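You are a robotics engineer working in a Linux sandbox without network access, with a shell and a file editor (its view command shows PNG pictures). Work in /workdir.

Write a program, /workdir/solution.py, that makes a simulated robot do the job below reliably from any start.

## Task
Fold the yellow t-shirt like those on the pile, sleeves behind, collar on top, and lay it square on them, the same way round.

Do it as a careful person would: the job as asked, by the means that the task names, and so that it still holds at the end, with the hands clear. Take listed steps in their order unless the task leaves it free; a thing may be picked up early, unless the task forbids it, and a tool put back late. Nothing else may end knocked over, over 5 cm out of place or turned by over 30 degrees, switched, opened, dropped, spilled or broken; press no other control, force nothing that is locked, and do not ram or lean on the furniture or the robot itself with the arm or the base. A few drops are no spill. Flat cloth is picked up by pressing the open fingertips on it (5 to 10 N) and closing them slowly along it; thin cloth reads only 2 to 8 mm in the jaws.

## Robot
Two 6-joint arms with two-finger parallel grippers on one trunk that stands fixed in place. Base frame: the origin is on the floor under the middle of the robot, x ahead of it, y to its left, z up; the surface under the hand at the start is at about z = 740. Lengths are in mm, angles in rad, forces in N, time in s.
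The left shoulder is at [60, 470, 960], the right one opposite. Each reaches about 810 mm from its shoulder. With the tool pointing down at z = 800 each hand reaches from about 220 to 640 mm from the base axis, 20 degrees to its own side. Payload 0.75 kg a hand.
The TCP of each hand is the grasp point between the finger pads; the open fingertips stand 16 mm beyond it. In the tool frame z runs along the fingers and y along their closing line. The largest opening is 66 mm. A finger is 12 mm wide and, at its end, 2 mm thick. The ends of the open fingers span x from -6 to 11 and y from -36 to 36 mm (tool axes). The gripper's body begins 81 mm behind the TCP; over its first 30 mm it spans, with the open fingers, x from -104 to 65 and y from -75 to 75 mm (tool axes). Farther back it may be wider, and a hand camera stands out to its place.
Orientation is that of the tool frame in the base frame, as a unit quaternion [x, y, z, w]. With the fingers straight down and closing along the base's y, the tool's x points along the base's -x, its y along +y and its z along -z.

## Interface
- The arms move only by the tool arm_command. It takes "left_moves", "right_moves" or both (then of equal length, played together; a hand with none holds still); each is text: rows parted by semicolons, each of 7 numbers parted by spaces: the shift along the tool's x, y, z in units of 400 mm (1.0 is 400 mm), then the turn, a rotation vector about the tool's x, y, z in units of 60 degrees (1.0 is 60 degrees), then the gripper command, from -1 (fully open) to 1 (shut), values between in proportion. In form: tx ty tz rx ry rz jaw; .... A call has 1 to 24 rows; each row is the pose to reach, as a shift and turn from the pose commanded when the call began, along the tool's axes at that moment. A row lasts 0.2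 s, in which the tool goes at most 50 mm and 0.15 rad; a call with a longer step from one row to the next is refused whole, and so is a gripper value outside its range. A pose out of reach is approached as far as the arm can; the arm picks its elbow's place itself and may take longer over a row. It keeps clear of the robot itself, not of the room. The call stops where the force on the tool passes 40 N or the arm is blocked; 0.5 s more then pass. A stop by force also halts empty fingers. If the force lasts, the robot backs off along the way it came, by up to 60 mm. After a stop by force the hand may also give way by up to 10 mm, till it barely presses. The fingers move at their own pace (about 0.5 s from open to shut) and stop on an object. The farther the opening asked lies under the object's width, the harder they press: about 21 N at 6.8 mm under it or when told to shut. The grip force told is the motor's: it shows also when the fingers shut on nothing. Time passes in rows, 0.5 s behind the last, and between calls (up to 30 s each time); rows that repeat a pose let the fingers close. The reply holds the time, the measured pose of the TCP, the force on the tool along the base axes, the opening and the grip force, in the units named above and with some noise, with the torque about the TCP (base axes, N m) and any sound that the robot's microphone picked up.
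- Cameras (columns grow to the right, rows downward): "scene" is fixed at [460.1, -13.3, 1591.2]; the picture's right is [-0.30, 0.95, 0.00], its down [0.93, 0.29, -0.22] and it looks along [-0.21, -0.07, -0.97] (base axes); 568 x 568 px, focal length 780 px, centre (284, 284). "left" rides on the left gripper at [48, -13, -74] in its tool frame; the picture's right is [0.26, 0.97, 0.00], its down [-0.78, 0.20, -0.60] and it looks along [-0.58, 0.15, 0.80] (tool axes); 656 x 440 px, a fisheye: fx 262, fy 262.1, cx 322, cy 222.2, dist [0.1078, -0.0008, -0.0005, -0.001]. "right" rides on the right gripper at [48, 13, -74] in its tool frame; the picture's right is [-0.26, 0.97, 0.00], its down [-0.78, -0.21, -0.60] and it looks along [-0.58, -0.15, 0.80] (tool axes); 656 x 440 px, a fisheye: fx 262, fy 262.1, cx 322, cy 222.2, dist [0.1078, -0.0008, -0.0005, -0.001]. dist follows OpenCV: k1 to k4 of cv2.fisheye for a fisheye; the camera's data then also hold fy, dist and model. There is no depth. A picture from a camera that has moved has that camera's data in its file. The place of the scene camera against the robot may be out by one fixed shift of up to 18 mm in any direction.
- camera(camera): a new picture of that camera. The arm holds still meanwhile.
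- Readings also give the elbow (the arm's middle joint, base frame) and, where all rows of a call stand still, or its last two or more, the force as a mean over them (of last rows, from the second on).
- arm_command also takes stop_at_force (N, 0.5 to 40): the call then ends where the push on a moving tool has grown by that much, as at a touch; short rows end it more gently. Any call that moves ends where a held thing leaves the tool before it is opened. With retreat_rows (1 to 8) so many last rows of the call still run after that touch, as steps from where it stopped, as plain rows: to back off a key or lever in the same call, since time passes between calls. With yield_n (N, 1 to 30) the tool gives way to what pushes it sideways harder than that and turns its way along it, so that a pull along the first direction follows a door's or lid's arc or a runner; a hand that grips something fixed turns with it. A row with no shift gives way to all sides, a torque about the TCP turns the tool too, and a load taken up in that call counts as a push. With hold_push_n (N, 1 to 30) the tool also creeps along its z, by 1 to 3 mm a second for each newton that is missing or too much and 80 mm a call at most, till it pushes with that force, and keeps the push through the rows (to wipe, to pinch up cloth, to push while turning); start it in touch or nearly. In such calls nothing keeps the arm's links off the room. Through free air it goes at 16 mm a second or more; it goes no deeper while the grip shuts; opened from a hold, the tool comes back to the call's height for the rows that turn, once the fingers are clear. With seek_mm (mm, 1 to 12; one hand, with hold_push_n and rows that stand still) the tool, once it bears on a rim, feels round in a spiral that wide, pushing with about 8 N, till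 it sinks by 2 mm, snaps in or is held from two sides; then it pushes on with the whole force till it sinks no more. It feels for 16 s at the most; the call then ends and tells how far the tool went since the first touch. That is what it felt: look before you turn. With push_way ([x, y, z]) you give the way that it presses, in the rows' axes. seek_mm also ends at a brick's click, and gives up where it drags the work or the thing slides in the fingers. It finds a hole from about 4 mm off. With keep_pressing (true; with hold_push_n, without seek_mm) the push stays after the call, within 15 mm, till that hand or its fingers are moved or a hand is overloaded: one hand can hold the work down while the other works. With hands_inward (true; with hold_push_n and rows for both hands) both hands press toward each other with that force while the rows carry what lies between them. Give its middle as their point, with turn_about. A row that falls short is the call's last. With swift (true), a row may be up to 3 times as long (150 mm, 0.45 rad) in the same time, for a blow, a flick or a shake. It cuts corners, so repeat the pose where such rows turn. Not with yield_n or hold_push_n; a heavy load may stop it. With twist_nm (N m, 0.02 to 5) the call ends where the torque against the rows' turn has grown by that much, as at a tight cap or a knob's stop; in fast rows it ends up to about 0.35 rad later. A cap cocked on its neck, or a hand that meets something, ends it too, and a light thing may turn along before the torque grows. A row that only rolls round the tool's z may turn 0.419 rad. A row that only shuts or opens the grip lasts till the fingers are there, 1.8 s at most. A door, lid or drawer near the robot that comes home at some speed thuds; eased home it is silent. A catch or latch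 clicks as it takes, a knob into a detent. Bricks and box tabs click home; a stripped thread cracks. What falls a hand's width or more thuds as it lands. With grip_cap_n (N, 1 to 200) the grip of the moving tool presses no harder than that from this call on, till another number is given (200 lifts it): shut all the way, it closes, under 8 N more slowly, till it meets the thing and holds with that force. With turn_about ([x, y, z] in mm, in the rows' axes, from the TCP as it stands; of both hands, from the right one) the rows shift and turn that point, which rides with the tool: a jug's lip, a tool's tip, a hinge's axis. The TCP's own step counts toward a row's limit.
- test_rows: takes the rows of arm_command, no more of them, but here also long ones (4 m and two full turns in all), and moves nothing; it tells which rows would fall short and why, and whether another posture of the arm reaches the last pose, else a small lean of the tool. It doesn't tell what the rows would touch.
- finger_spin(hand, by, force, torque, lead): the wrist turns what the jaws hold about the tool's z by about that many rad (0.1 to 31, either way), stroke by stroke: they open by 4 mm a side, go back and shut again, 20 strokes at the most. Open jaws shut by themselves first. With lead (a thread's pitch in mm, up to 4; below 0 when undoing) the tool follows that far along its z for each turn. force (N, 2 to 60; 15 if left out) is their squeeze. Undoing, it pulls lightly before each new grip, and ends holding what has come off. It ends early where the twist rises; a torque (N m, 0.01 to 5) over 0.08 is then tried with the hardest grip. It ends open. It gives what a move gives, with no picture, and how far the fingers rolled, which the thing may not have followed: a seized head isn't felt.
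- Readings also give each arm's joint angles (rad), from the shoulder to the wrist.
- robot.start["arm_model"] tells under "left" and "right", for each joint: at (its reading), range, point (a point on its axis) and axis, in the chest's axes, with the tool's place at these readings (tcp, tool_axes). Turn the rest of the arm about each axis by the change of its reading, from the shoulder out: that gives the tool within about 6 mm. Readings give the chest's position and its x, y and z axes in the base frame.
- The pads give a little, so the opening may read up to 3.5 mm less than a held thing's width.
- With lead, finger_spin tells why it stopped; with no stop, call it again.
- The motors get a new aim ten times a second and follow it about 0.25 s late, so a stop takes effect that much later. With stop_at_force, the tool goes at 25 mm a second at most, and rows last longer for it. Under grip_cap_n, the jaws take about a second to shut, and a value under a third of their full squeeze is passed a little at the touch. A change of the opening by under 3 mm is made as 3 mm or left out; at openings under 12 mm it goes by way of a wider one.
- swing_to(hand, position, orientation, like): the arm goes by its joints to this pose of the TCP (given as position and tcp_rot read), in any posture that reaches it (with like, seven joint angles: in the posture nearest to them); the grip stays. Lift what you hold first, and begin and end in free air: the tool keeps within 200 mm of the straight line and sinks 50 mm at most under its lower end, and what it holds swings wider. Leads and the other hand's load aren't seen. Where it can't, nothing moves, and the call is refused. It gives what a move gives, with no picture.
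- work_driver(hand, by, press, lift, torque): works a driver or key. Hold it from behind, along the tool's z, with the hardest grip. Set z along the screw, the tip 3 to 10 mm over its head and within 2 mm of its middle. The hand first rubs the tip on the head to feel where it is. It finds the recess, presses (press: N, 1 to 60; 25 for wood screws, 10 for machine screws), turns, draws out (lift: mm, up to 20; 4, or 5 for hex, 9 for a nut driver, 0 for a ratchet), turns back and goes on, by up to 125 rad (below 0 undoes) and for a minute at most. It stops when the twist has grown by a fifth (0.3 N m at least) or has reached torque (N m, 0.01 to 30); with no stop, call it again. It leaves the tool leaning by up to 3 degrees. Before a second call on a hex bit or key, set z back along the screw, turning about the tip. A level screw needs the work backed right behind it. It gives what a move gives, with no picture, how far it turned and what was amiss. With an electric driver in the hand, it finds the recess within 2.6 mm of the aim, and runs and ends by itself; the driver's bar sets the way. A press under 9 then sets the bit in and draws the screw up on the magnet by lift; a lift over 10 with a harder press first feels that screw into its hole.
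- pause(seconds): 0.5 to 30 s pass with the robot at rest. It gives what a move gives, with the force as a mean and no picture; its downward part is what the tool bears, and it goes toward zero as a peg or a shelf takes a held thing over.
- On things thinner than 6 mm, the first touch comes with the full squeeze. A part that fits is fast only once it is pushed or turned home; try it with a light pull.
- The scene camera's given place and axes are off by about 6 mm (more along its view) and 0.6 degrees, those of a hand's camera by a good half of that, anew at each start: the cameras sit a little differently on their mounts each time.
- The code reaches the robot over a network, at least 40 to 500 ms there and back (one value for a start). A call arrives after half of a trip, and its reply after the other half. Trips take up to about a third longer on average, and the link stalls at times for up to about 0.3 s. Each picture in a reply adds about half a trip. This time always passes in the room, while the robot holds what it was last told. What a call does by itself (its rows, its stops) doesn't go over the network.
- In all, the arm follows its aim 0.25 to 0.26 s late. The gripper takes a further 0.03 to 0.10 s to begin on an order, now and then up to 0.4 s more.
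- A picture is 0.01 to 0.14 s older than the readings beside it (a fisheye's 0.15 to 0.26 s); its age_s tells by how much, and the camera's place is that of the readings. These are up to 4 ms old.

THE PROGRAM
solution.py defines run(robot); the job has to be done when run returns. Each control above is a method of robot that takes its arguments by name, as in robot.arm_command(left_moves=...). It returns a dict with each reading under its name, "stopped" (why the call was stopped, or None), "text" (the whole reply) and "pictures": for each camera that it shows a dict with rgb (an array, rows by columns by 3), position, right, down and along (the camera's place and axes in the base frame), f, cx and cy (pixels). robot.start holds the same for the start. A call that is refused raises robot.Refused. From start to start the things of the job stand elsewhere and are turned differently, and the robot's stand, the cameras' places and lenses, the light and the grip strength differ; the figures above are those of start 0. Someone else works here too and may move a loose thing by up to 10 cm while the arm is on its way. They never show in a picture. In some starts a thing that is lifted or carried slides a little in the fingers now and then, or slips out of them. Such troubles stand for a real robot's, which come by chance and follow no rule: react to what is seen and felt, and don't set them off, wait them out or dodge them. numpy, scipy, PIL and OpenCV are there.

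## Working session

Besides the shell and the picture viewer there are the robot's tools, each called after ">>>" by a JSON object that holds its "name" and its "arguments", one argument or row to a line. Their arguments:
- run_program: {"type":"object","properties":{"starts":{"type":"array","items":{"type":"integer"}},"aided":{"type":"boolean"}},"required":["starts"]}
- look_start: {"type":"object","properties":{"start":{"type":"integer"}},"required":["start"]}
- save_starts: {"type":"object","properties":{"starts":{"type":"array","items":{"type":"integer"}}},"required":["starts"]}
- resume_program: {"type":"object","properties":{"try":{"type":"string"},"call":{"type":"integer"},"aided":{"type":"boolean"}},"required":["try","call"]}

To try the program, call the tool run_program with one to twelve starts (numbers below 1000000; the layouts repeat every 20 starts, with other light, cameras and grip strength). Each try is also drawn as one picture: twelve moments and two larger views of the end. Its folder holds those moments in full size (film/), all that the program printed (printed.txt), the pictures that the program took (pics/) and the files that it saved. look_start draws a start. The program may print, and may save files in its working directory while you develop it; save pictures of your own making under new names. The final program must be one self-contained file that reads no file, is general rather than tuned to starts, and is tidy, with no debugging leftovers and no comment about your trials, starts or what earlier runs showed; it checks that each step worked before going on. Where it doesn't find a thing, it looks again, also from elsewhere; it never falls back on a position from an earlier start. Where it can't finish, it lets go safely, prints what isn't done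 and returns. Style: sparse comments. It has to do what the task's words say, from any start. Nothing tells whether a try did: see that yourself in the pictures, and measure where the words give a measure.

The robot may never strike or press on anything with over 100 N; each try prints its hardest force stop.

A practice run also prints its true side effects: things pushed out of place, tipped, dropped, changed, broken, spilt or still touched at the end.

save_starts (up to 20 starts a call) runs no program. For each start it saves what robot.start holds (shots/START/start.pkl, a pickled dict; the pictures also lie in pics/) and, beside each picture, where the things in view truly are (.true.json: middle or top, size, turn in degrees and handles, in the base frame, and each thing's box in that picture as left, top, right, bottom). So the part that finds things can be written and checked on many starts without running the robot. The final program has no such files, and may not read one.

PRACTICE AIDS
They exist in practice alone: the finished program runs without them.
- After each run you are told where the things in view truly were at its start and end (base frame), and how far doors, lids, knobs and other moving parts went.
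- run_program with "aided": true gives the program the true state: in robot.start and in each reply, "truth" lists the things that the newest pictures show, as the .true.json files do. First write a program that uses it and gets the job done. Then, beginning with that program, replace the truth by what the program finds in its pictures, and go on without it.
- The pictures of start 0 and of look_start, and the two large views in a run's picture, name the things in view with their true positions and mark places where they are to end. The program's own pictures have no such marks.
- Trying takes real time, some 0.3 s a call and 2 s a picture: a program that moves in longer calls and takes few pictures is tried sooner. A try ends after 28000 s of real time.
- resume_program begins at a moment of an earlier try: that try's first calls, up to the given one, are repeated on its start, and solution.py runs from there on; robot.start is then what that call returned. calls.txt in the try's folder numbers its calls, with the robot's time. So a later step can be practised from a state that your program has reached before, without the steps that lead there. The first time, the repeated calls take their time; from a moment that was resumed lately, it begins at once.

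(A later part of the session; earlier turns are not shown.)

```bash
cd /workdir && cat src/g_job.py
```

```text
# ---------------------------------------------------------------- the pile

PILE_HALF = vec(122.0, 107.0)
PILE_TOP = TABLE + 41


class Pile:
    """Its middle and the bearing of its collar."""

    def __init__(self, middle, angle):
        self.middle, self.angle = middle, angle

    def corners(self, margin=0.0):
        return box(self.middle, self.angle, *(PILE_HALF + margin))

    def solid(self):
        return np.array([at(corner, z) for corner in self.corners(14.0) for z in (TABLE, PILE_TOP + 4)])


def find_pile(views):
    mask, printed = from_above(views, PILE_TOP - 2)
    for part in blobs(mask, 30000):
        middle, angle, length, width = rectangle(part)
        if 208 < length < 250 and 190 < width < 235 and part.sum() * CELL ** 2 > 0.88 * length * width and (part & printed).sum() > 300:
            # The print lies toward the end away from the collar.
            collar = bearing(middle - GRID[part & printed].mean(0))
            return Pile(middle, collar + wrap(angle - collar, 90.0))
    return None


def push_way(pile, goal):
    """The way of the open fingertips for one push on a side that takes the pile toward goal, and where the pile should end."""
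    shift, turn = goal.middle - pile.middle, wrap(goal.angle - pile.angle)
    side = round(wrap(bearing(shift) - pile.angle - turn / 2) / 90)
    inward = pile.angle + 90 * side
    depth, half = PILE_HALF[::-1] if side % 2 else PILE_HALF
    turn = np.clip(turn, -0.25 * norm(shift), 0.25 * norm(shift))
    ahead, aside = shift @ frame(inward + turn / 2).T
    aside = np.clip(aside, -0.47 * ahead, 0.47 * ahead)
    shift = vec(ahead, aside) @ frame(inward + turn / 2)
    # The push goes through the pile's middle, or past it by as much as the turn needs.
    offset = np.clip(-depth * aside / ahead - 88.0 ** 2 * np.radians(turn) / ahead, 55 - half, half - 55)

    def point(share, gap, up):
        angle = inward + share * turn
        return at(pile.middle + share * shift + vec(-depth - gap, offset) @ frame(angle), TABLE + up), angle

    points = [point(0, 45, 150), point(0, 38, 16), *(point(s, 6, 16) for s in np.linspace(0, 1, 5)), point(1, 32, 20), point(1, 50, 150)]
    back = abs(wrap(inward - heading('right', points[1][0]))) > 100
    for lean in (20, 14, 8, 2, -4, -10, -16, -22):
        way = [(p, aim(angle + 180, -lean) if back else aim(angle, lean), OPEN) for p, angle in points]
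        if all(reaches('right', p - r.apply(TIP * UP), r.apply(UP)) and p[0] - 230 * r.apply(UP)[0] > 212 for p, r, _ in way[1:-1]):
            break
    return way, Pile(pile.middle + shift, pile.angle + turn)


# ---------------------------------------------------------------- the job

HEM_CORNER, SHOULDER_SEAM, PRINT = vec(171.0, 0.0), vec(150.0, 398.0), vec(0.0, 325.0)
FOLD_LINE = {'left': vec(116.0, 15.0), 'right': vec(108.0, 416.0)}
STRIP_WIDTH = {'left': 212.0, 'right': 216.0}


class Shirt:
    """What a survey shows of the shirt."""

    def __init__(self, mask, printed):
        self.mask, self.field = mask, Field(mask, CORNER, CELL)
        self.lie, self.misfit = fit_lie(mask)
        self.face_up = (printed & mask & (norm(GRID - self.lie.place(PRINT)) < 80)).sum() * CELL ** 2 > 2500
        self.far = 1.0 if self.lie.place(vec(100, 230))[0] > self.lie.place(vec(-100, 230))[0] else -1.0
        self.collar = bearing(self.lie.place(vec(0, 330)) - self.lie.place(vec(0, 130)))
        mark(self.lie.place(OUTLINE))  #dev
        log('   lie', self.lie.numbers.round(), f'misfit {self.misfit:.3f} up {self.face_up} collar {self.collar:.0f}')  #dev

    def bare(self, own, margin=12.0):
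        """Whether no other part of the shirt lies on or under this point of it."""
        main, flap, _ = self.lie.layers(self.lie.place(own))
        return (flap if self.lie.depth(own) > 0 else main) > margin

    def graspable(self, own):
        return self.bare(own) or abs(self.lie.depth(own)) < 50

    def hem_corner(self, side):
        spot = self.lie.place(HEM_CORNER * (side, 1))
        pts = GRID[self.mask & (norm(GRID - spot) < 55)]
        if len(pts) == 0:
            return None
        return inside(self.mask, pts[np.argmax(pts @ unit(spot - self.lie.place(vec(110 * side, 70))))], 17.0)

    def point(self, own):
        spot, _, misfit = locate(self.lie, self.field, own)
        pts = GRID[self.field.d < -12]
        return (spot if self.field(spot) < -12 else pts[np.argmin(norm(pts - spot))]), misfit


def hold_line(left, right):
    """Spots for pinching a line between both hands; None if they can't take it."""
    if left is None or not (pinchable('left', left) and pinchable('right', right)) or not 15 < bearing(left - right) < 165:
        return None
    return {'left': (left, bearing(left - right)), 'right': (right, bearing(left - right))}


class Job(Hands):
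    def __init__(self, robot):
        super().__init__(robot)
        self.pile = self.home = None
        self.loaded = False

    # ------------------------------------------------------------ looking

    def find_pile(self):
        for y in (-300, -130, -480, 0):
            self.pile = self.home = find_pile(self.survey(y))
            if self.pile:
                log('pile', self.pile.middle.round(), round(self.pile.angle))  #dev
                return
        raise Trouble('the pile is not to be seen')

    def look(self, tag='', z=TABLE + 4):
        """The shirt's outline on the level z, and its print."""
        for right, left in ((-130, 300), (-350, 450), (-30, 200)):
            views = self.survey(right, left)
            pile = find_pile(views)
            if pile and norm(pile.middle - self.pile.middle) > 30:
                self.home = Pile(self.home.middle + pile.middle - self.pile.middle, self.home.angle + pile.angle - self.pile.angle)
                self.pile = pile
                log('PILE MOVED', pile.middle.round())  #dev
            mask, printed = from_above(views, z, self.pile.solid())
            parts = blobs(mask, 5000)
            if parts:
                record(self, tag, views, parts[0], z)  #dev
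                say(self, f'look {len(RECORDS) - 1} {tag} area {parts[0].sum() * 9e-3:.0f}')  #dev
                return parts[0], printed
        raise Trouble('the shirt is not to be seen')

    def see_pile(self, expected):
        """Measure the pile from above it; with the shirt on it, the outline of both."""
        views = self.survey(min(expected.middle[1] - 30, -130))
        mask, _ = from_above(views, PILE_TOP + (14 if self.loaded else -2))
        near = blobs(mask & (np.abs((GRID - expected.middle) @ frame(expected.angle).T) < PILE_HALF + 90).all(-1), 25000)
        record(self, 'pile', views, near[0] if near else mask, PILE_TOP + 14 * self.loaded)  #dev
        pile = None if self.loaded else find_pile(views)
        if pile is None and near:
            middle, angle, _, _ = rectangle(near[0])
            pile = Pile(middle, expected.angle + wrap(angle - expected.angle, 90.0)) if self.loaded else expected
        if pile is None:
            raise Trouble('the pile is not to be seen')
        self.pile = pile
        mark(pile.corners())  #dev
        say(self, f'pile {pile.middle.round()} {pile.angle:.0f} expected {expected.middle.round()} {expected.angle:.0f}')  #dev

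    # ------------------------------------------------------------ the pile

    def slide_pile(self, goal, leeway):
        """Push the pile to goal, within leeway along x and y."""
        for _ in range(4):
            off = goal.middle - self.pile.middle
            if (np.abs(off) < leeway).all():
                return
            way, expected = push_way(self.pile, goal)
            self.must({'right': way[:2]}, step=49)
            self.must({'right': way[2:]}, step=28)
            self.see_pile(expected)
        if (np.abs(goal.middle - self.pile.middle) > 1.5 * vec(*leeway)).any():
            raise Trouble('the pile does not slide to its place')

    def make_room(self):
        over = self.pile.corners()[:, 1].max() + 185
        if over > 0:
            y = max(self.pile.middle[1] - over - 25, self.edges[3] + 150)
            self.slide_pile(Pile(vec(min(self.pile.middle[0], 440), y), 0.0), (100, 20))

    # ------------------------------------------------------------ opening the shirt out

    def far_end(self):
        pts = GRID[mask := self.look('trail')[0]]
        pts = pts[norm(pts - pts[np.argmin(pts[:, 1])]) < 150]
        return inside(mask, pts[np.argmax(norm(pts - self.tip('left')[:2]))], 13.0)

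    def shake_out(self, shirt):
        """Hang the shirt from a corner, take its lowest point too and lay it down stretched between them."""
        corners = [shirt.hem_corner(side) for side in (1, -1) if shirt.misfit < 0.15 and shirt.graspable(HEM_CORNER * (side, 1))]
        corners = [p for p in corners if p is not None and pinchable('left', p)]
        if not corners:
            pts = rim(shirt.mask)
            pts = pts[(norm(pts - shoulder('left')[:2]) < 680) & (pts[:, 0] > CHEST + 10)]
            if len(pts) == 0:
                raise Trouble('the shirt is out of reach')
            self.pinch({'left': (inside(shirt.mask, pts[np.argmax(norm(pts - GRID[shirt.mask].mean(0)))], 24.0), None)}, 50.0)
            self.trail()
            corners = [self.far_end()]
            self.must({'left': (vec(420, 480, TABLE + 70),)})
            self.release(['left'], 45.0)
        self.pinch({'left': (corners[0], None)})
        self.trail()
        self.pinch({'right': (self.far_end(), None)})
        self.lay(vec(650, -140), 98, 1, 330)

    def side_to_hold(self, shirt):
        """A side of the shirt with its hem corner for the left hand and its shoulder for the right one."""
        for side in (-shirt.far, shirt.far) if shirt.face_up else (shirt.far, -shirt.far):
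            if shirt.graspable(HEM_CORNER * (side, 1)) and shirt.graspable(SHOULDER_SEAM * (side, 1)):
                spots = hold_line(shirt.hem_corner(side), shirt.point(SHOULDER_SEAM * (side, 1))[0])
                if spots:
                    return spots
        return None

    def first_fold_line(self, shirt):
        """The far side's fold line, if the shirt lies open, face up and with its collar to the right."""
        own = {h: FOLD_LINE[h] * (shirt.far, 1) for h in HANDS}
        if not (shirt.face_up and shirt.misfit < 0.13 and abs(wrap(shirt.collar + 90)) < 35
                and all(shirt.lie.depth(p) > 30 and shirt.bare(p, 25.0) for p in own.values())):
            return None
        (left, a), (right, b) = (shirt.point(own[h]) for h in HANDS)
        log('   local', round(a, 1), round(b, 1))  #dev
        return hold_line(left, right) if max(a, b) < 8 else None

    def open_out(self):
        for _ in range(9):
            shirt = Shirt(*self.look('open'))
            line = self.first_fold_line(shirt)
            if line:
                return line
            stop_if_late(self)  #dev
            side = self.side_to_hold(shirt) if shirt.misfit < 0.22 else None
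            if side:
                self.pinch(side)
                self.lay(vec(282, -70), 90, -1, 415, 402)
            else:
                self.shake_out(shirt)
        raise Trouble('the shirt does not open out')

    # ------------------------------------------------------------ folding

    def fold_sides(self, line):
        self.pinch(line)
        self.lay(vec(635, -90), 98, 1, 370, self.span() + 28)
        shirt = Shirt(*self.look('s3'))
        if shirt.misfit > 0.12 or not shirt.face_up or not 70 < shirt.lie.offset < 135:
            raise Trouble('the first side did not fold')
        side = np.sign(shirt.lie.depth(vec(100, 230)) - shirt.lie.depth(vec(-100, 230)))
        spots = {h: shirt.point(FOLD_LINE[h] * (side, 1))[0] for h in HANDS}
        along = bearing(spots['left'] - spots['right'])
        for h in HANDS:
            near, far = extent(shirt.mask, spots[h] - 10 * SIDE[h] * polar(along), along - 90)
            log('   ', h, 'edges', round(near), round(far))  #dev
            spots[h] = spots[h] + max(far - STRIP_WIDTH[h], near + 45) * polar(along - 90)
        line = hold_line(spots['left'], spots['right'])
        if line is None:
            raise Trouble('the second fold line is out of reach')
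        self.pinch(line)
        self.tuck(vec(345, -58), 100)

    def measure_strip(self):
        mask, _ = self.look('strip', TABLE + 10)
        middle, angle, length, _ = rectangle(mask)
        collar = wrap(angle + 90, 180.0) - 90
        widths = [np.ptp(extent(mask, middle + s * polar(collar), collar + 90)) for s in (-200, -100, 0, 100, 170)]
        log('   strip', middle.round(), round(collar), round(length), np.round(widths))  #dev
        if not (430 < length < 500 and min(widths) > 175 and max(widths) < 248):
            raise Trouble('the sides did not fold straight')
        return mask, collar

    def halve(self, mask, collar):
        """Lift the strip by its middle line and drape it on the pile, the hem's half under the collar's."""
        middle, across = rectangle(mask)[0], collar + 90
        fold = middle + (extent(mask, middle, collar, 25.0)[1] - 230) * polar(collar)
        near, far = extent(mask, fold, across)
        self.pinch({'right': (fold + (near + 36) * polar(across), across), 'left': (fold + (far - 36) * polar(across), across)}, 54.0)
        offset = {h: (self.tip(h)[:2] - fold) @ polar(across) - (near + far) / 2 + 8 * SIDE[h] for h in HANDS}
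        turn = wrap(self.pile.angle - collar)
        r = {'right': aim(self.facing['right'] + turn, 35), 'left': aim(self.facing['left'] + turn, -20)}

        def over_pile(ahead, up):
            return {h: (at(self.pile.middle + vec(ahead, offset[h]) @ frame(self.pile.angle), PILE_TOP + up), r[h]) for h in HANDS}

        self.together([{h: (at(self.wish[h][0], PILE_TOP + 250),) for h in HANDS}, over_pile(125, 260)], rest=2)
        say(self, f'hang {np.round([over_pile(125, 260)[h][0] for h in HANDS]).tolist()}')  #dev
        self.check_hold()
        self.loaded = True
        self.together([over_pile(-77, 40), over_pile(-102, 20)], step=35, rest=1)
        say(self, f'draped {np.round([over_pile(-102, 20)[h][0] for h in HANDS]).tolist()}')  #dev
        self.release(HANDS)

    def fold_onto_pile(self):
        self.make_room()
        self.fold_sides(self.open_out())
        strip, collar = self.measure_strip()
        self.slide_pile(Pile(vec(400, min(GRID[strip][:, 1].min() - 128, -195)), 8.0), (28, 14))
        self.halve(strip, collar)
        self.see_pile(self.pile)
        self.robot.camera(camera='scene')  #dev


def run(robot):
    job = Job(robot)
    job.calibrate()
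    job.find_pile()
    for _ in range(6):
        try:
            job.fold_onto_pile()
            break
        except Trouble as trouble:
            log('TROUBLE', trouble)  #dev
            job.let_go()
            if job.loaded or late(job):  #dev
                break  #dev
    job.slide_pile(job.home, (20, 20))
```

```bash
cd /workdir && cat src/f_hands.py
```

```text
# ---------------------------------------------------------------- handling cloth

SIGHTS = [((380, 330, 1215), 90, 20), ((300, 380, 1235), 70, 15), ((430, 300, 1135), 90, 15), ((450, 430, 1035), 90, 0), ((450, 430, 1035), 0, 0),
          ((350, 250, 920), 0, 0), ((550, 200, 920), 30, 20), ((450, 200, 985), 30, 10), ((300, 200, 1135), 30, 10), ((260, 300, 1235), 0, 10)]
CHEST = 255.0


def pinchable(h, xy):
    return xy[0] > CHEST and grip_pose(h, at(xy, TABLE)) is not None


def within_reach(h, tip):
    p = tip - TIP * at(polar(heading(h, tip)), 0.0)
    return tip[0] >= CHEST - 25 and norm(leaned(h, p, aim(heading(h, tip)))[0] - p) < 1.0


class Hands(Arms):
    def __init__(self, robot):
        super().__init__(robot)
        self.facing = {}

    def calibrate(self):
        views = []
        for (x, y, z), yaw, tilt in SIGHTS:
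            self.must({h: (vec(x, y * SIDE[h], z), aim(-yaw * SIDE[h], tilt), SHUT) for h in HANDS}, rest=1)
            views += [self.view(h) for h in HANDS]
        self.error, self.edges, miss = calibrate(views)
        log('edges', self.edges.round(), np.degrees(np.percentile(miss, [50, 90])).round(2), len(miss))  #dev

    def survey(self, right=-130.0, left=300.0):
        """Pictures of the table from the free hands, which stand at these y."""
        y, views = {'left': left, 'right': right}, []
        hands = [h for h in HANDS if h not in self.facing]
        for x, z, tilt in (({'left': 270, 'right': 250}, {'left': 1190, 'right': 1150}, -3), (dict.fromkeys(HANDS, 270), dict.fromkeys(HANDS, 1235), 22)):
            self.must({h: (vec(x[h], y[h], z[h]), aim(0, tilt), SHUT) for h in hands}, step=49, rest=1)
            views += [self.view(h) for h in hands]
        return views

    def together(self, way, **options):
        self.must({h: [point[h] for point in way] for h in way[0]}, **options)

    def pinch(self, spots, opening=34.0, level=TABLE):
        """spots: for each hand a place and the bearing that the pinched ridge should have (or None)."""
        ways, jaw, give = {}, jaw_for(opening), {}
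        mark(*[xy for xy, _ in spots.values()])  #dev
        for h, (xy, facing) in spots.items():
            r = grip_pose(h, at(xy, level), facing)
            if r is None:
                raise Trouble('a place on the cloth is out of reach')
            # The soft joints give more, and let the tips creep outward, the farther the arm reaches.
            give[h] = (norm(xy - shoulder(h)[:2]) / 500) ** 1.4
            tip = at(xy - 8 * polar(heading(h, xy)), level)
            ways[h] = [(tip + 130 * UP, r, jaw), (tip + 20 * UP,), (tip - 13 * give[h] * UP,)]
        for h in HANDS:
            if h not in spots and h not in self.facing:
                ways[h] = [(vec(280, 440 * SIDE[h], 1190), aim(0, 10)), (), ()]
        self.must(ways, rest=1)
        say(self, 'down')  #dev
        self.facing.update({h: bearing(self.wish[h][1].apply((0, 1, 0))) - 90 for h in spots})
        deeper = {h: np.clip((16 - self.now[h + '_contact_force'][2]) * give[h], 0.0, 12.0) for h in spots}
        self.must({h: [(self.wish[h][0] + (dz - deeper[h]) * UP, None, jaw + (SHUT - jaw) * share)
                       for dz, share in ((0, 0), (-1.5, 0), (-3, 0.35), (-1.5, 0.7), (0, 1), (1.5, 1), (3, 1))] for h in spots})
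        say(self, 'pinched')  #dev
        self.check_hold()

    def check_hold(self):
        if not all(self.holds(h) for h in self.facing):
            raise Trouble('the fingers hold nothing')

    def release(self, hands, opening=24.0):
        self.must({h: [(None, None, jaw_for(opening)), *((self.wish[h][0] + dz * UP,) for dz in (2, 40, 130))] for h in hands})
        for h in hands:
            self.facing.pop(h, None)

    def let_go(self):
        """Put down whatever is held, in the middle of the table."""
        holding = [h for h in self.facing if self.holds(h)]
        for h in set(self.facing) - set(holding):
            self.go({h: [(None, None, jaw_for(24)), (vec(300, 440 * SIDE[h], self.wish[h][0][2] + 100),)]})
        if holding:
            shift = vec(440, 140, TABLE + 70) - np.mean([self.tip(h) for h in holding], 0)
            self.go({h: [(self.tip(h) + at(shift, 40),), (self.tip(h) + shift,)] for h in holding})
            self.go({h: [(None, None, jaw_for(45)), (), (self.wish[h][0] + 130 * UP,)] for h in holding})
        self.facing = {}

    def span(self):
        return norm(self.tip('left') - self.tip('right'))

    def trail(self):
        """Let the cloth hang from the left hand and draw it out to the left."""
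        r = aim(-45, 10)
        self.facing['left'] = -45.0
        self.must({'left': [((self.wish['left'][0] + vec(420, -60, 1250)) / 2 + 60 * UP, r), (vec(420, -60, 1330),)]}, rest=2)
        self.must({'left': (vec(420, 440, 940),)})
        self.check_hold()

    def lay(self, end, angle, toward, depth, span=None):
        """Hang the cloth between both hands and draw it flat toward the robot (-1) or away from it (1).

        The right hand ends at end, the left one at the bearing angle from it. Without span, the hands part till the cloth is taut.
        """
        turn = wrap(angle - bearing(self.tip('left') - self.tip('right')))
        r = {h: aim(np.clip(wrap(self.facing[h] + turn + 45 * SIDE[h]), -100, 100) - 45 * SIDE[h]) for h in HANDS}

        def place(h, back, up, span):
            return at(end - back * toward * polar(angle - 90) + (h == 'left') * span * polar(angle), TABLE + up)

        def pair(back, up, span):
            return {h: (place(h, min(back, room[h], min(room.values()) + 60), up, span), r[h]) for h in HANDS}

        slack, top, full = min(self.span(), span or 520.0), depth + 35, depth + 50
        room = {h: next((back for back in np.arange(full, 200, -5.0) if within_reach(h, place(h, back, top, span or 560.0))), 200.0) for h in HANDS}
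        hang = pair(full, top, slack)
        self.together([{h: (self.wish[h][0] + 70 * UP,) for h in HANDS},
                       {h: (at((self.wish[h][0] + hang[h][0]) / 2, TABLE + 0.85 * depth), r[h]) for h in HANDS}, hang])
        if span is None:
            span, pull = slack, 0.0
            while span < 560 and pull < 13:
                span += 30
                self.must(pair(full, top, span))
                pull = (self.lag('left') - self.lag('right'))[:2] @ polar(angle)
                log('   span', round(span), 'lag', round(pull), self.width('left'), self.width('right'))  #dev
            span -= 1.5 * max(pull, 0.0)
        low = min(top, room['right'] + 5)
        self.together([pair(full, top, span)] * 3 + [pair(full, low, span), pair(40, 24, span), pair(12, 12, span), pair(0, 8, span - 18)])
        say(self, f'laid {span:.0f} room {list(room.values())}')  #dev
        self.check_hold()
        self.release(HANDS)

    def tuck(self, end, angle):
        """Swing the cloth on the robot's side of the hands in under the rest, then draw the new fold to end and angle."""
        start = {h: self.tip(h)[:2] for h in HANDS}
        along, span = bearing(start['left'] - start['right']), self.span()

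        def rolled(back, up):
            return {h: (at(start[h] + back * polar(along - 90) + 10 * SIDE[h] * polar(along), TABLE + up),) for h in HANDS}

        def drawn(back, up, spread):
            ends = {'right': end - spread * polar(angle), 'left': end + (span + spread) * polar(angle)}
            return {h: (at(ends[h] + back * polar(angle - 90), TABLE + up), Rot.from_euler('z', angle - along, degrees=True) * self.wish[h][1]) for h in HANDS}

        self.together([rolled(*p) for p in ((5, 45), (35, 110), (95, 170), (150, 190), (155, 175), (30, 32), (-10, 16))]
                      + [drawn(12, 12, 10), drawn(0, 10, 2)], step=35)
        say(self, 'tucked')  #dev
        self.check_hold()
        self.release(HANDS)
```

```bash
cd /workdir && cat src/a_base.py src/b_cam.py src/c_arms.py
```

```text
"""Open a crumpled t-shirt, fold it and lay it on the pile."""
import cv2
import numpy as np
from scipy import ndimage, optimize
from scipy.spatial.transform import Rotation as Rot

HANDS = ('left', 'right')
SIDE = {'left': 1.0, 'right': -1.0}
OTHER = {'left': 'right', 'right': 'left'}
OPEN, SHUT = -1.0, 1.0
TABLE = 740.0
TIP = 16.0
UP = np.array([0.0, 0.0, 1.0])


def vec(*a):
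    return np.array(a, float)


def norm(v):
    return np.linalg.norm(v, axis=-1)


def unit(v):
    return np.asarray(v, float) / (norm(v) + 1e-12)


def polar(degrees):
    return vec(np.cos(np.radians(degrees)), np.sin(np.radians(degrees)))


def frame(degrees):
    return np.array([polar(degrees), polar(degrees + 90)])


def bearing(v):
    return np.degrees(np.arctan2(v[1], v[0]))


def wrap(degrees, period=360.0):
    return (degrees + period / 2) % period - period / 2


def at(xy, z):
    return vec(xy[0], xy[1], z)


# ---------------------------------------------------------------- the arms' geometry

def aim(yaw=0.0, tilt=0.0, spin=0.0):
    """Fingers down, leaned by tilt toward the bearing yaw, then spun about themselves (degrees)."""
    return Rot.from_euler('ZYZ', [yaw, 180.0 - tilt, -spin], degrees=True)


def shoulder(h):
    return vec(60.0, 470.0 * SIDE[h], 960.0)


def heading(h, p):
    return bearing(np.asarray(p)[:2] - shoulder(h)[:2])


def arm_angles(w):
    """Angles of upper arm and forearm from the vertical, for a wrist at w from the shoulder."""
    d = norm(w)
    upper = np.arctan2(norm(w[..., :2]), w[..., 2]) - np.arccos(np.clip((d * d + 3575.0) / (611.8 * d), -1, 1))
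    return upper, upper + np.arccos(np.clip((d * d - 183575.0) / 183540.0, -1, 1))


def reaches(h, p, z, dare=0.0):
    """Whether the arm gets its TCP to p with the fingers along z (one direction or many), its wrist bent down."""
    w = p - 200.0 * z - shoulder(h)
    upper, fore = arm_angles(w)
    out = (w[..., :2] * z[..., :2]).sum(-1) / norm(w[..., :2])
    along, below = out * np.sin(fore) + z[..., 2] * np.cos(fore), out * np.cos(fore) - z[..., 2] * np.sin(fore)
    return (norm(w) > 130.0) & (norm(w) < 590.0 + 5 * dare) & (upper < 1.38 + 0.03 * dare) & (along > -0.5) & (below > 0.24 - 0.06 * dare)


def leaned(h, p, r, dare=0.0):
    """The reachable pose nearest (p, r): the fingers lean as little as will do, then the hand draws in."""
    out = at(polar(heading(h, p)), 0.0)
    turns = Rot.from_rotvec(np.radians(sorted(np.arange(-50.0, 130.0, 0.5), key=abs))[:, None] * np.cross(out, UP))
    fingers = turns.apply(r.as_matrix()[:, 2])
    for back in np.arange(0.0, 400.0, 2.0):
        ok = reaches(h, p - back * out, fingers, dare)
        if ok.any():
            return p - back * out, turns[int(np.argmax(ok))] * r
    return p, r


def jacobian(h, p, r):
    """Shift of the TCP and turn of the tool (6 x 6) for a radian of each joint."""
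    z, s = r.as_matrix()[:, 2], shoulder(h)
    wrist = p - 200.0 * z
    upper, fore = arm_angles(wrist - s)
    out = at(polar(heading(h, wrist)), 0.0)
    elbow = s + 305.9 * (np.sin(upper) * out + np.cos(upper) * UP)
    side, forearm = np.cross(UP, out), np.sin(fore) * out + np.cos(fore) * UP
    axes = np.array([UP, side, side, forearm, unit(np.cross(forearm, z)), z])
    return np.hstack([np.cross(axes, p - np.array([s, s, elbow, wrist, wrist, wrist])), axes]).T


# ---------------------------------------------------------------- cameras

class View:
    """A hand camera's picture with its pose; pixels to rays and back."""

    def __init__(self, pic, hand, tool):
        self.rgb, self.hand = np.ascontiguousarray(pic['rgb']), hand
        self.read_at = np.array(pic['position'], float)
        self.read_axes = Rot.from_matrix(np.array([pic['right'], pic['down'], pic['along']], float).T).as_matrix()
        self.at, self.axes = self.read_at, self.read_axes
        self.f, self.c, self.dist = vec(pic['f'], pic['fy']), vec(pic['cx'], pic['cy']), pic['dist']
        self.tcp, self.jacobian = tool[0], jacobian(hand, *tool)
        self.cloth = yellow(self.rgb)
        self.clear = clear_of_fingers(self)
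        red = cv2.GaussianBlur(self.rgb[..., 0], (0, 0), 1.0)
        dark = ndimage.binary_opening((red < 0.3 * np.percentile(red[self.clear], 85)) & ~self.cloth, iterations=2)
        self.shown = np.uint8(self.clear & ~ndimage.binary_dilation(dark, iterations=3))

    def correct(self, error):
        """error: six joint offsets, then the camera's turn and shift on its mount."""
        shift, turn = np.split(self.jacobian @ error[:6], 2)
        self.at = self.read_at + shift + np.cross(turn, self.read_at - self.tcp) + self.read_axes @ error[9:]
        self.axes = cv2.Rodrigues(turn + self.read_axes @ error[6:9])[0] @ self.read_axes
        return self

    def _bend(self, t):
        return t * np.polyval([*self.dist[::-1], 1.0], t * t)

    def pixel(self, pts):
        v = (np.asarray(pts, float) - self.at) @ self.axes
        r = norm(v[..., :2])[..., None] + 1e-9
        return v[..., :2] / r * self._bend(np.minimum(np.arctan2(r, v[..., 2:]), 1.6)) * self.f + self.c

    def own_ray(self, px):
        u = (np.asarray(px, float) - self.c) / self.f
        r, grid = norm(u)[..., None] + 1e-9, np.linspace(0, 1.6, 400)
        t = np.interp(r, self._bend(grid), grid)
        return np.concatenate([u / r * np.sin(t), np.cos(t)], -1)

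    def on_level(self, px, z):
        d = self.own_ray(px) @ self.axes.T
        return (self.at + d * (z - self.at[2]) / np.minimum(d[..., 2:], -1e-3))[..., :2]


def yellow(rgb):
    """Cloth pixels: far less blue than red and green."""
    c = cv2.GaussianBlur(rgb, (0, 0), 0.7).astype(np.float32)
    return (c[..., 2] < 0.62 * c[..., 1] - 3) & (c[..., 0] > 0.97 * c[..., 1]) & (c[..., 0] > 30)


def clear_of_fingers(view):
    """The part of the picture that the shut fingers and the lens's rim leave free."""
    rows, cols = np.indices(view.rgb.shape[:2])
    across = (cols - view.c[0]) * SIDE[view.hand]
    highest = np.where(across < 0, 150 - 0.2 * across, 150 + 0.5 * across)
    lowest = np.where(across < 0, 185 - 0.4 * across, 175 + 0.75 * across)
    red = cv2.GaussianBlur(view.rgb[..., 0], (0, 0), 1.0)
    dark = (red < 0.33 * np.percentile(red[:150, 150:-150], 85)) & (rows > highest) & ~view.cloth
    hidden = np.maximum.accumulate(ndimage.binary_opening(dark, iterations=2) | (rows > lowest), 0)
    return ~ndimage.binary_dilation(hidden, iterations=5) & (np.hypot(cols - view.c[0], rows - view.c[1]) < 312)


def sample(img, px):
    return ndimage.map_coordinates(img, np.moveaxis(px[..., ::-1], -1, 0), order=1, mode='nearest')


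def table_edges(view):
    """Pixels on the near, far, left and right edge of the table top, by side (0 to 3)."""
    free = view.clear & ~ndimage.binary_dilation(view.cloth, iterations=6)
    lg = np.log(cv2.GaussianBlur(view.rgb.astype(np.float32), (0, 0), 1.1) + 10.0)
    spot = view.on_level(np.dstack(np.indices(free.shape)[::-1])[::4, ::4], TABLE)
    middle = free[::4, ::4] & (np.abs(spot[..., 0] - 500) < 250) & (np.abs(spot[..., 1]) < 400)
    if middle.sum() < 30:
        return {}
    grey = lg @ np.float32([0.75, 0.25, 0.0])
    gx, gy = cv2.Sobel(grey, -1, 1, 0) / 8, cv2.Sobel(grey, -1, 0, 1) / 8
    r, c = np.nonzero((cv2.Canny(np.int16(gx * 4000), np.int16(gy * 4000), 60, 100, L2gradient=True) > 0) & free)
    px, d = np.stack([c, r], 1).astype(float), np.stack([gx[r, c], gy[r, c]], 1)
    d /= norm(d)[:, None]
    a, b, e = (sample(np.exp(grey), px + (k + 0.7) * d) - sample(np.exp(grey), px + (k - 0.7) * d) for k in (-1, 0, 1))
    px += d * np.clip((a - e) / np.minimum(2 * (a - 2 * b + e), -1e-6), -1.5, 1.5)[:, None]
    tone = np.stack([sample(lg[..., k], px + 4 * d) for k in range(3)], 1) - np.median(lg[::4, ::4][middle], 0)
    keep = (tone.mean(1) > -0.7) & (np.abs(tone[:, 0] - tone[:, 1]) < 0.06) & (np.abs(tone[:, 0] - tone[:, 2]) < 0.13)
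    px, d = px[keep], d[keep]
    p = view.on_level(px, TABLE)
    run = view.on_level(px + d[:, ::-1] * (1, -1), TABLE) - p
    run /= norm(run)[:, None] + 1e-9
    inward = view.on_level(px + d, TABLE) - p
    inward -= run * (inward * run).sum(1, keepdims=True)
    found = {}
    for side, (lo, hi) in enumerate([(110, 330), (700, 1100), (280, 850), (-950, -400)]):
        axis, sign = side // 2, (1, -1, -1, 1)[side]
        ok = ((inward[:, axis] * sign > 0) & (np.abs(run[:, axis]) < 0.35) & (p[:, axis] > lo) & (p[:, axis] < hi)
              & (np.abs(p[:, 1 - axis] - (520, 0)[1 - axis]) < (450, 900)[1 - axis]))
        if ok.sum() < 35:
            continue
        rays = view.own_ray(px[ok]) @ view.axes.T
        i, j = np.random.default_rng(0).integers(len(rays), size=(2, 300))
        n = np.cross(rays[i], rays[j])
        n /= norm(n)[:, None] + 1e-9
        hits = (np.abs(n @ rays.T) < 0.004) & ((np.abs(n[:, 1 - axis]) < 0.15) & (i != j))[:, None]
        best = hits[np.argmax(hits.sum(1))]
        if best.sum() >= 35:
            found[side] = px[ok][best]
    return found


def calibrate(views):
    """Fit both arms' errors so that the table's edges are the same straight lines in all views.

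    Returns the errors by hand and the places of the near, far, left and right edge.
    """
    lines = []
    for v in views:
        for side, px in table_edges(v).items():
            px = px[np.argsort(px[:, np.argmax(px.std(0))])]
            rays = v.own_ray(px)
            n = np.linalg.svd(rays, full_matrices=False)[2][2]
            rays = rays[[len(px) // 8, -len(px) // 8]]
            lines.append((v, side, rays - np.outer(rays @ n, n), np.median(v.on_level(px, TABLE)[:, side // 2]), px))
    edges = [np.median([l[3] for l in lines if l[1] == side] or [usual]) for side, usual in enumerate((250, 800, 400, -500))]
    spread = np.tile(np.r_[np.radians([0.7, 0.7, 0.7, 2.0, 2.0, 2.5]), np.full(3, np.radians(0.25)), np.full(3, 2.5)], 2)

    def misses(x):
        error = dict(zip(HANDS, np.split(x[4:] * spread, 2)))
        for v in views:
            v.correct(error[v.hand])
        axes = [at(polar(x[0]), 0.0), at(polar(x[0] + 90), 0.0)]
        return np.array([rays @ v.axes.T @ unit(np.cross(axes[side // 2] * (edges[side] + 10 * x[side]) + TABLE * UP - v.at, axes[1 - side // 2]))
                         for v, side, rays, *_ in lines if side > 0]).ravel()

    def cost(x, scale):
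        m = misses(x) / scale
        return np.r_[np.sign(m) * np.sqrt(np.log1p(m * m)) * 1.5, x[4:], x[0] / 3, x[1:4] / 20]

    x = np.zeros(28)
    for scale in (0.03, 0.008, 0.003, 0.0018):
        x = optimize.least_squares(cost, x, args=(scale,), max_nfev=15).x
    miss = np.abs(misses(x))
    near = [np.median(v.on_level(px, TABLE)[:, 0]) for v, side, _, _, px in lines if side == 0]
    edges = vec(np.median(near or [edges[0]]), *(edges[1:] + 10 * x[1:4]))
    return dict(zip(HANDS, np.split(x[4:] * spread, 2))), edges, miss


# ---------------------------------------------------------------- moving

class Trouble(Exception):
    """A step did not work out."""


class Arms:
    """Moves both hands along true poses, allowing for the calibrated joint offsets."""

    def __init__(self, robot):
        self.robot, self.now = robot, robot.start
        self.error = {h: np.zeros(12) for h in HANDS}
        self.sent = {h: self.read(h) for h in HANDS}
        self.wish = dict(self.sent)
        self.jaw = {h: OPEN if self.width(h) > 30 else SHUT for h in HANDS}

    def read(self, h):
        return vec(*self.now[h + '_position']), Rot.from_quat(self.now[h + '_tcp_rot'])

    def true(self, h):
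        p, r = self.read(h)
        shift, turn = np.split(jacobian(h, p, r) @ self.error[h][:6], 2)
        return p + shift, Rot.from_rotvec(turn) * r

    def tip(self, h):
        p, r = self.true(h)
        return p + r.apply(TIP * UP)

    def width(self, h):
        return self.now[h + '_grip_width']

    def holds(self, h):
        return self.jaw[h] == SHUT and self.width(h) > 0.7

    def lag(self, h):
        return self.sent[h][0] - self.read(h)[0]

    def order(self, h, tip, r):
        """The pose to command so that the fingertips come to tip, or as near as they can."""
        lean = r
        for _ in range(2):
            p, lean = leaned(h, tip - lean.apply(TIP * UP), r)
        shift, turn = np.split(jacobian(h, p, lean) @ self.error[h][:6], 2)
        return leaned(h, p - shift, Rot.from_rotvec(-turn) * lean, 1.0)

    def plan(self, ways, step):
        """Rows for ways of equal length; a way's points are (fingertips' place, orientation, jaw), None for unchanged."""
        wish = {h: (self.wish[h][0], self.wish[h][1], self.jaw[h]) for h in ways}
        last = {h: (*self.sent[h], self.jaw[h]) for h in ways}
        rows = []
        for points in zip(*ways.values()):
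            to = {h: tuple(old if new is None else new for new, old in zip((*point, None, None, None), wish[h]))
                  for h, point in zip(ways, points)}
            for mid in between(wish, to, step, 0.13):
                mid = {h: (*self.order(h, p, r), jaw) for h, (p, r, jaw) in mid.items()}
                rows += between(last, mid, 49.0, 0.148)
                last = mid
            wish = to
        return rows, wish

    def play(self, rows, **options):
        """Send rows; False if a call was stopped or fell short."""
        for first in range(0, len(rows), 24):
            part, moves = rows[first:first + 24], {}
            for h in part[0]:
                p0, r0 = self.sent[h]
                numbers = [(*r0.inv().apply(p - p0) / 400, *(r0.inv() * r).as_rotvec() * 3 / np.pi, jaw) for p, r, jaw in (row[h] for row in part)]
                moves[h + '_moves'] = ';'.join(' '.join(f'{n:.5f}' for n in row) for row in numbers)
            self.now = self.robot.arm_command(**moves, **options)
            note_reply(self)  #dev
            if self.now['stopped'] or any('out of reach' in key and value for key, value in self.now.items()):
                for h in part[0]:
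                    self.sent[h], self.wish[h] = self.read(h), (self.tip(h), self.true(h)[1])
                return False
            for h, (p, r, self.jaw[h]) in part[-1].items():
                self.sent[h] = (p, r)
        return True

    def go(self, ways, step=45.0, rest=0, **options):
        ways = {h: way if isinstance(way, list) else [way] for h, way in ways.items()}
        rows, wish = self.plan(ways, step)
        if not self.play(rows + rows[-1:] * rest, **options):
            return False
        self.wish.update({h: wish[h][:2] for h in ways})
        return True

    def must(self, ways, step=45.0, rest=0):
        """Like go; where an arm fell short it heads for the way's end once more."""
        if self.go(ways, step, rest):
            return
        ends = {h: [None] * 3 for h in ways}
        for h, way in ways.items():
            for point in way if isinstance(way, list) else [way]:
                ends[h] = [old if new is None else new for new, old in zip((*point, None, None, None), ends[h])]
        if self.now['stopped'] or not self.go({h: tuple(end) for h, end in ends.items()}, step, rest):
            raise Trouble(self.now['stopped'] or 'an arm did not get to its place')

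    def view(self, h):
        pic = self.robot.camera(camera=h)['pictures'][h]
        return View(pic, h, self.read(h)).correct(self.error[h])


def between(a, b, step, turn):
    """Even steps from the hands' poses a to their poses b."""
    turns = {h: (a[h][1].inv() * b[h][1]).as_rotvec() for h in a}
    n = max(1, int(np.ceil(max(max(norm(b[h][0] - a[h][0]) / step, norm(turns[h]) / turn) for h in a))))
    return [{h: (a[h][0] + (b[h][0] - a[h][0]) * s, a[h][1] * Rot.from_rotvec(turns[h] * s), b[h][2]) for h in a}
            for s in np.arange(1, n + 1) / n]


def jaw_for(opening):
    return 1.0 - opening / 33.0


def grip_pose(h, tip, facing=None, most=42.0):
    """An orientation for pinching at tip with both fingertips level, facing (square to the closing line) as near as can be."""
    ahead = heading(h, tip)
    off = 0.0 if facing is None else wrap(facing - ahead, 180.0)
    for share in (1.0, 0.8, 0.6, 0.4, 0.2, 0.0):
        for tilt in np.arange(0.0, most + 1, 3.0):
            r = aim(ahead + off * share, tilt)
            z = r.apply(UP)
            if all(reaches(h, tip - TIP * z + dz * UP, z) for dz in (-12.0, 40.0)):
                return r
    return None
```

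```bash
cd /workdir && cat src/d_map.py src/e_shape.py; cat dev.py build.py stages.py recs.py err.py
```

```text
# ---------------------------------------------------------------- the table from above

CELL = 3.0
CORNER = vec(120.0, -780.0)
GRID = CORNER + CELL * np.dstack(np.indices((285, 520)))


def disc(radius):
    n = int(radius / CELL)
    return (norm(np.dstack(np.indices((2 * n + 1,) * 2)) - n) <= n + 0.3).astype(np.uint8)


def morph(mask, operation, radius):
    return cv2.morphologyEx(mask.astype(np.uint8), operation, disc(radius)) > 0


def blobs(mask, least=2000.0):
    labels, n = ndimage.label(mask)
    parts = sorted((labels == k for k in range(1, n + 1)), key=lambda m: -m.sum())
    return [m for m in parts if m.sum() * CELL ** 2 > least]


def box(middle, angle, half_length, half_width):
    return np.array([middle + a * half_length * polar(angle) + b * half_width * polar(angle + 90) for a, b in ((1, 1), (1, -1), (-1, -1), (-1, 1))])


def from_above(views, z, hidden=None):
    """Where on the level z there is cloth in every view that shows the place, and where it bears print.

    hidden: the corners of a thing to leave out.
    """
    some, none, marked = np.zeros((3, *GRID.shape[:2]), bool)
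    for v in views:
        shown = v.shown.copy()
        if hidden is not None:
            cv2.fillConvexPoly(shown, cv2.convexHull(np.int32(v.pixel(hidden))), 0)
        px = np.float32(v.pixel(np.dstack([GRID, np.full(GRID.shape[:2], z)])))
        plain, shown = (cv2.remap(np.float32(m), px, None, cv2.INTER_LINEAR) > 0.5 for m in (v.cloth, shown))
        cloth = ndimage.binary_fill_holes(morph(plain, cv2.MORPH_CLOSE, 9.0))
        some |= shown & cloth
        none |= shown & ~cloth
        marked |= shown & cloth & ~plain
    mask = morph(ndimage.binary_fill_holes(some & ~none), cv2.MORPH_OPEN, 3.0)
    return mask, marked & morph(mask, cv2.MORPH_ERODE, 9.0)


def rectangle(mask):
    """Middle, bearing of the long side, length and width of the least rectangle round a mask."""
    middle, (a, b), angle = cv2.minAreaRect(np.float32(GRID[mask]))
    return vec(*middle), angle + 90.0 * (a < b), max(a, b), min(a, b)


def extent(mask, p, angle, half=9.0):
    """How far a mask reaches back and forth from p along a bearing."""
    pts = (GRID[mask] - p) @ frame(angle).T
    run = pts[np.abs(pts[:, 1]) < half, 0]
    return (run.min() - CELL / 2, run.max() + CELL / 2) if len(run) else (0.0, 0.0)


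def inside(mask, tip, by):
    """A point a little way into the cloth from a tip of it."""
    pts = GRID[mask]
    return tip + by * unit(pts[norm(pts - tip) < 40].mean(0) - tip)


# ---------------------------------------------------------------- the shirt's shape

# Half of the outline in the shirt's own axes: across from the middle, up from the hem.
HALF = np.array([(0, 0), (171, 0), (171, 265), (204, 259), (265, 331), (201, 381), (154, 412), (70, 448), (54, 464), (25, 456), (0, 454)], float)
MIDDLE = vec(0.0, 230.0)


def along(polygon, step):
    """Evenly spaced points round a closed polygon."""
    ring = np.vstack([polygon, polygon[:1]])
    run = np.r_[0.0, np.cumsum(norm(np.diff(ring, axis=0)))]
    return np.stack([np.interp(np.arange(0.0, run[-1], step), run, ring[:, k]) for k in (0, 1)], 1)


class Field:
    """Signed distance from a mask's rim, negative inside."""

    def __init__(self, mask, corner, cell):
        out, inside = ndimage.distance_transform_edt(~mask), ndimage.distance_transform_edt(mask)
        self.d = ndimage.gaussian_filter(np.where(mask, 0.5 - inside, out - 0.5) * cell, 0.7)
        self.corner, self.cell = corner, cell

    def __call__(self, pts):
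        cells = (pts.reshape(-1, 2) - self.corner).T / self.cell
        return ndimage.map_coordinates(self.d, cells, order=1, mode='nearest').reshape(pts.shape[:-1])


POLYGON = np.vstack([HALF, HALF[-2:0:-1] * (-1, 1)])
OUTLINE = along(POLYGON, 12.0)
SHIRT = Field(cv2.fillPoly(np.zeros((700, 700), np.uint8), [np.int32((POLYGON[:, ::-1] + (470, 700)) * 4)], 1, shift=3) > 0, vec(-700, -470), 2.0)


def rim(mask, step=10.0):
    contour = max(cv2.findContours(mask.astype(np.uint8), cv2.RETR_EXTERNAL, cv2.CHAIN_APPROX_NONE)[0], key=len)
    return along(CORNER + CELL * contour[:, 0, ::-1], step)


class Lie:
    """The shirt lying flat but for one straight fold.

    The fold runs at the angle slant in the shirt's own axes, offset from its middle. On the table it runs
    through origin at the bearing angle, with all the cloth to its left.
    """

    def __init__(self, slant, offset, angle, *origin):
        self.numbers = vec(slant, offset, angle, *origin)
        self.own, self.axes, self.offset, self.origin = frame(slant), frame(angle), offset, vec(*origin)

    def depth(self, own):
        """How far own points lie from the fold; negative on the flap."""
        return (own - MIDDLE) @ self.own[1] + self.offset

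    def place(self, own):
        return self.origin + np.stack([(own - MIDDLE) @ self.own[0], np.abs(self.depth(own))], -1) @ self.axes

    def layers(self, pts):
        """Distances of table points from the main part, from the flap and from the fold."""
        u, w = np.moveaxis((pts - self.origin) @ self.axes.T, -1, 0)
        return *(SHIRT(MIDDLE + np.stack([u, side * w - self.offset], -1) @ self.own) for side in (1, -1)), w

    def distance(self, pts):
        main, flap, w = self.layers(pts)
        return np.maximum(np.minimum(main, flap), -w)


def fit_lie(mask):
    """The lie that best explains a mask, and the share of the area that it leaves unexplained."""
    field, edge = Field(mask, CORNER, CELL), rim(mask)
    strip = np.dstack(np.meshgrid(np.arange(-340.0, 341, 12), np.arange(6.0, 580, 12))).reshape(-1, 2)
    if not LIES:
        for slant in np.arange(0.0, 360.0, 6.0):
            for offset in np.arange(0.0, 12 - ((POLYGON - MIDDLE) @ polar(slant + 90)).min(), 12.0):
                shift = strip[Lie(slant, offset, 0, 0, 0).distance(strip) < 0, 0].mean()
                LIES.append((slant, offset, shift, Lie(slant, offset, 0, -shift, 0).distance(strip) < 0))
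    shapes = np.float32([lie[3] for lie in LIES])
    hull = cv2.approxPolyDP(cv2.convexHull(np.float32(edge)), 12.0, True)[:, 0].astype(float)
    sides, centre, guesses = np.roll(hull, -1, 0) - hull, GRID[mask].mean(0), []
    for k in np.argsort(-norm(sides))[:3]:
        axes = frame(bearing(sides[k]))
        origin = centre + (np.percentile((edge - centre) @ axes[1], 4)) * axes[1]
        wrong = np.abs(shapes - np.float32(field(origin + strip @ axes) < 0)).sum(1)
        guesses += [(wrong[i], vec(*LIES[i][:2], bearing(sides[k]), *(origin - LIES[i][2] * axes[0]))) for i in np.argsort(wrong)[:25]]
    starts = []
    for _, x in sorted(guesses, key=lambda g: g[0]):
        if len(starts) < 8 and all(abs(wrap(x[0] - s[0])) > 13 or abs(wrap(x[2] - s[2])) > 13 or abs(x[1] - s[1]) > 40 for s in starts):
            starts.append(x)

    def misses(x):
        lie = Lie(*x)
        return np.r_[lie.distance(edge), np.maximum(field(lie.place(OUTLINE)), 0.0)]

    fits = [Lie(*optimize.least_squares(misses, x, loss='soft_l1', f_scale=5.0, x_scale=(1, 4, 1, 4, 4), max_nfev=25).x) for x in starts]
    wrong = [((lie.distance(GRID[::2, ::2]) < 0) != mask[::2, ::2]).sum() / mask[::2, ::2].sum() for lie in fits]
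    return fits[int(np.argmin(wrong))], min(wrong)


def locate(lie, field, own, radius=190.0):
    """A point of the shirt on the table, from the outline near it: its place, the shirt's axes there and the misfit."""
    side = 1.0 if lie.depth(own) >= 0 else -1.0
    spot, pts = lie.place(own), lie.place(OUTLINE)
    near = (norm(OUTLINE - own) < radius) & (lie.depth(OUTLINE) * side > 10) & (lie.distance(pts) > -4)
    axes = lie.own.T * (1.0, side) @ lie.axes
    if near.sum() < 6:
        return spot, axes, 99.0
    arms, weight = pts[near] - spot, 1.2 - norm(OUTLINE[near] - own) / radius

    def misses(x):
        return np.r_[field(spot + x[:2] + arms @ frame(x[2])) * weight, x * (0.08, 0.08, 0.3)]

    x = optimize.least_squares(misses, np.zeros(3), loss='soft_l1', f_scale=3.0, max_nfev=25).x
    return spot + x[:2], axes @ frame(x[2]), np.sqrt((misses(x)[:-3] ** 2).sum() / (weight ** 2).sum())


LIES = []


import time, pickle
T0 = time.time()
KNOWN = {'arm_model', 'stopped', 'text', 'truth', 'pictures', 'clock', 'chest position', 'chest axes'} | {h + k for h in HANDS for k in ('_position', '_tcp_rot', '_contact_force', '_mean force', '_moment', '_grip_width', '_grip_force', '_joint angles', '_elbow', " joints allow a turn about the tool's z of")}
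np.set_printoptions(linewidth=200, suppress=True, legacy='1.25')
RECORDS = []


def log(*a):
    with open('log.txt', 'a') as f:
        print(*a, file=f)


def note_reply(g):
    odd = {k: v for k, v in g.now.items() if k not in KNOWN and v}
    if odd or g.now['stopped']:
        log('   ODD', g.now['stopped'], str(odd)[:300])


def truth_of(g, name='yellow t-shirt'):
    return [t for t in g.now.get('truth', []) if t['name'] == name]


def say(g, tag=''):
    s = f"[{g.now['clock']:.1f} {time.time()-T0:.0f}s] {tag}"
    for h in HANDS:
        f = g.now.get(h + '_mean force', g.now[h + '_contact_force'])
        s += f" | {h[0]} {np.round(g.tip(h)).astype(int)} d{np.round(-g.lag(h)).astype(int)} F{np.round(f).astype(int)} w{g.width(h)}"
    log(s)
    for t in truth_of(g):
        log('     own', np.array(t['own_corners']).astype(int).tolist(), 'neck', np.array(t['neck']).astype(int).tolist(), 'open', t['lies_open'], 'top', t['top_z'])


def record(g, tag, views, mask, z=744.0, **extra):
    acc, n = np.zeros((*GRID.shape[:2], 3), np.float32), np.zeros(GRID.shape[:2], np.float32)
    for v in views:
        px = np.float32(v.pixel(np.dstack([GRID, np.full(GRID.shape[:2], z)])))
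        w = cv2.remap(np.float32(v.clear), px, None, cv2.INTER_LINEAR) / (1 + (norm(GRID - v.at[:2]) / 300) ** 8)
        acc += cv2.remap(v.rgb, px, None, cv2.INTER_LINEAR) * w[..., None]
        n += w
    RECORDS.append(dict(tag=tag, clock=g.now['clock'], mask=mask, rgb=np.uint8(acc / (n[..., None] + 1e-12)), truth=g.now.get('truth', []),
                        views=[{k: x for k, x in v.__dict__.items() if k not in ("cloth", "clear", "shown")} for v in views], error=g.error, marks=[], **extra))
    flush()


def mark(*pts):
    if RECORDS:
        RECORDS[-1]['marks'] += [np.array(p) for p in pts]
        flush()


def flush():
    with open(f'rec{len(RECORDS) - 1:03d}.pkl', 'wb') as f:
        pickle.dump(RECORDS[-1], f)


def variant():
    import os
    for k in range(99):
        try:
            os.mkdir(f'/workdir/v/claim{k}')
            return k
        except FileExistsError:
            pass


LATE = 330


def late(g):
    return g.now['clock'] > LATE


def stop_if_late(g):
    if late(g):
        raise Trouble('late')
import sys,glob,re
# build.py final | build.py dev [exp file]
parts=[open(f).read() for f in sorted(glob.glob('/workdir/src/[a-z]_*.py'))]
s=''.join(parts)
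if sys.argv[1]=='final':
    s=''.join(l for l in s.splitlines(True) if not l.rstrip().endswith('#dev'))
else:
    s+=open('/workdir/dev.py').read()
    for f in sys.argv[2:]: s+=open(f).read()
open('/workdir/solution.py','w').write(s)
print(len(s.splitlines()),'lines')
import sys
from tools import *
import recs
from ends import top,rect_on
run=sys.argv[1]; want=sys.argv[2].split(',') if len(sys.argv)>2 else None
rows=[]
for d in sorted(glob.glob(f'runs/{run}_*'),key=lambda d:int(d.split('start')[-1])):
    n=d.split('start')[-1]
    if want and n not in want: continue
    R=recs.load(d); tags=[r['tag'] for r in R]
    if 'strip' not in tags: continue
    k=max(i for i,t in enumerate(tags) if t=='strip')
    ims=[recs.draw(R[i],n,1.45,X=(190,770),Y=(-210,440)) for i in (k-2,k-1,k)]
    drap=[float(l[1:].split()[0]) for l in open(d+'/log.txt') if '] draped' in l]
    last=np.zeros((280,280,3),np.uint8)
    if drap:
        i=min(i for i,r in enumerate(R) if r['clock']>drap[-1]); j=max([i for i in range(i) if tags[i]=='pile'] or [i])
        q=R[j]['marks'][0]; last=rect_on(top(R[i],q.mean(0),bearing(q[0]-q[3]),797))
    h=ims[0].shape[0]; rows.append(np.hstack(ims+[cv2.resize(last,(h,h))]))
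cv2.imwrite('v/m.png',np.vstack(rows))
import sys,glob,pickle,cv2,numpy as np,os
X=(130,850); Y=(-330,650)
def cell(p): return (int((Y[1]-p[1])/3),int((X[1]-p[0])/3))
def draw(r,title='',k=1.0,X=X,Y=Y,truth=True):
    i0,i1=int((X[0]-120)/3),int((X[1]-120)/3); j0,j1=int((Y[0]+780)/3),int((Y[1]+780)/3)
    im=r['rgb'][i0:i1,j0:j1][::-1,::-1,::-1].copy(); m=r['mask'][i0:i1,j0:j1][::-1,::-1].astype(np.uint8)
    im=cv2.resize(im,None,fx=k,fy=k,interpolation=cv2.INTER_CUBIC if k>1 else cv2.INTER_AREA)
    f=lambda p:(int(((780+0)*0+(-780+3*(j1-1))-p[1])/3*k+k/2),int(((120+3*(i1-1))-p[0])/3*k+k/2))
    cs=cv2.findContours(cv2.resize(m,None,fx=k,fy=k,interpolation=cv2.INTER_NEAREST),cv2.RETR_EXTERNAL,cv2.CHAIN_APPROX_NONE)[0]
    cv2.drawContours(im,cs,-1,(0,120,0),1)
    for t in r['truth'] if truth else []:
        if t['name']=='yellow t-shirt':
            for n,p in zip('HHSSN',t['own_corners']+[t['neck']]): cv2.putText(im,n,(f(p)[0]-4,f(p)[1]+4),0,0.4,(255,0,0),1)
    for p in r['marks']:
        if p.ndim==1: cv2.drawMarker(im,f(p),(0,0,255),cv2.MARKER_TILTED_CROSS,8,2)
        else: cv2.polylines(im,[np.int32([f(q) for q in p])],True,(255,0,255),1)
    cv2.putText(im,title+' '+r['tag'],(3,13),0,0.45,(0,255,255),1)
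    return im
def load(d): return [pickle.load(open(f,'rb')) for f in sorted(glob.glob(d+'/rec*.pkl'))]
def sheet(ims,cols,out='v/m.png'):
    ims=list(ims)
    while len(ims)%cols: ims.append(np.zeros_like(ims[0]))
    cv2.imwrite(out,np.vstack([np.hstack(ims[i:i+cols]) for i in range(0,len(ims),cols)]))
if __name__=='__main__':
    # recs.py RUN starts(comma|all) tags(comma|all) cols scale
    run,starts,tags,cols,k=sys.argv[1],sys.argv[2],sys.argv[3],int(sys.argv[4]),float(sys.argv[5])
    ds=sorted(glob.glob(f'runs/{run}_*')) if starts=='all' else [glob.glob(f'runs/{run}_start{s}')[0] for s in starts.split(',')]
    ims=[]
    for d in ds:
        R=load(d)
        for i,r in enumerate(R):
            if tags=='all' or r['tag'] in tags.split(',') or (tags=='last' and i==len(R)-1): ims.append(draw(r,f"{d.split('start')[-1]}:{i}",k))
    print(len(ims)); sheet(ims,cols)
import sys,pickle,glob,numpy as np
r=pickle.load(open(sorted(glob.glob(f'/workdir/runs/{sys.argv[1]}/rec*.pkl'))[0],'rb'))
open('/workdir/exp/_err.py','w').write('\nERROR = {%s}\n'%', '.join(f"'{h}': np.array({[round(float(x),6) for x in e]})" for h,e in r['error'].items()))
```

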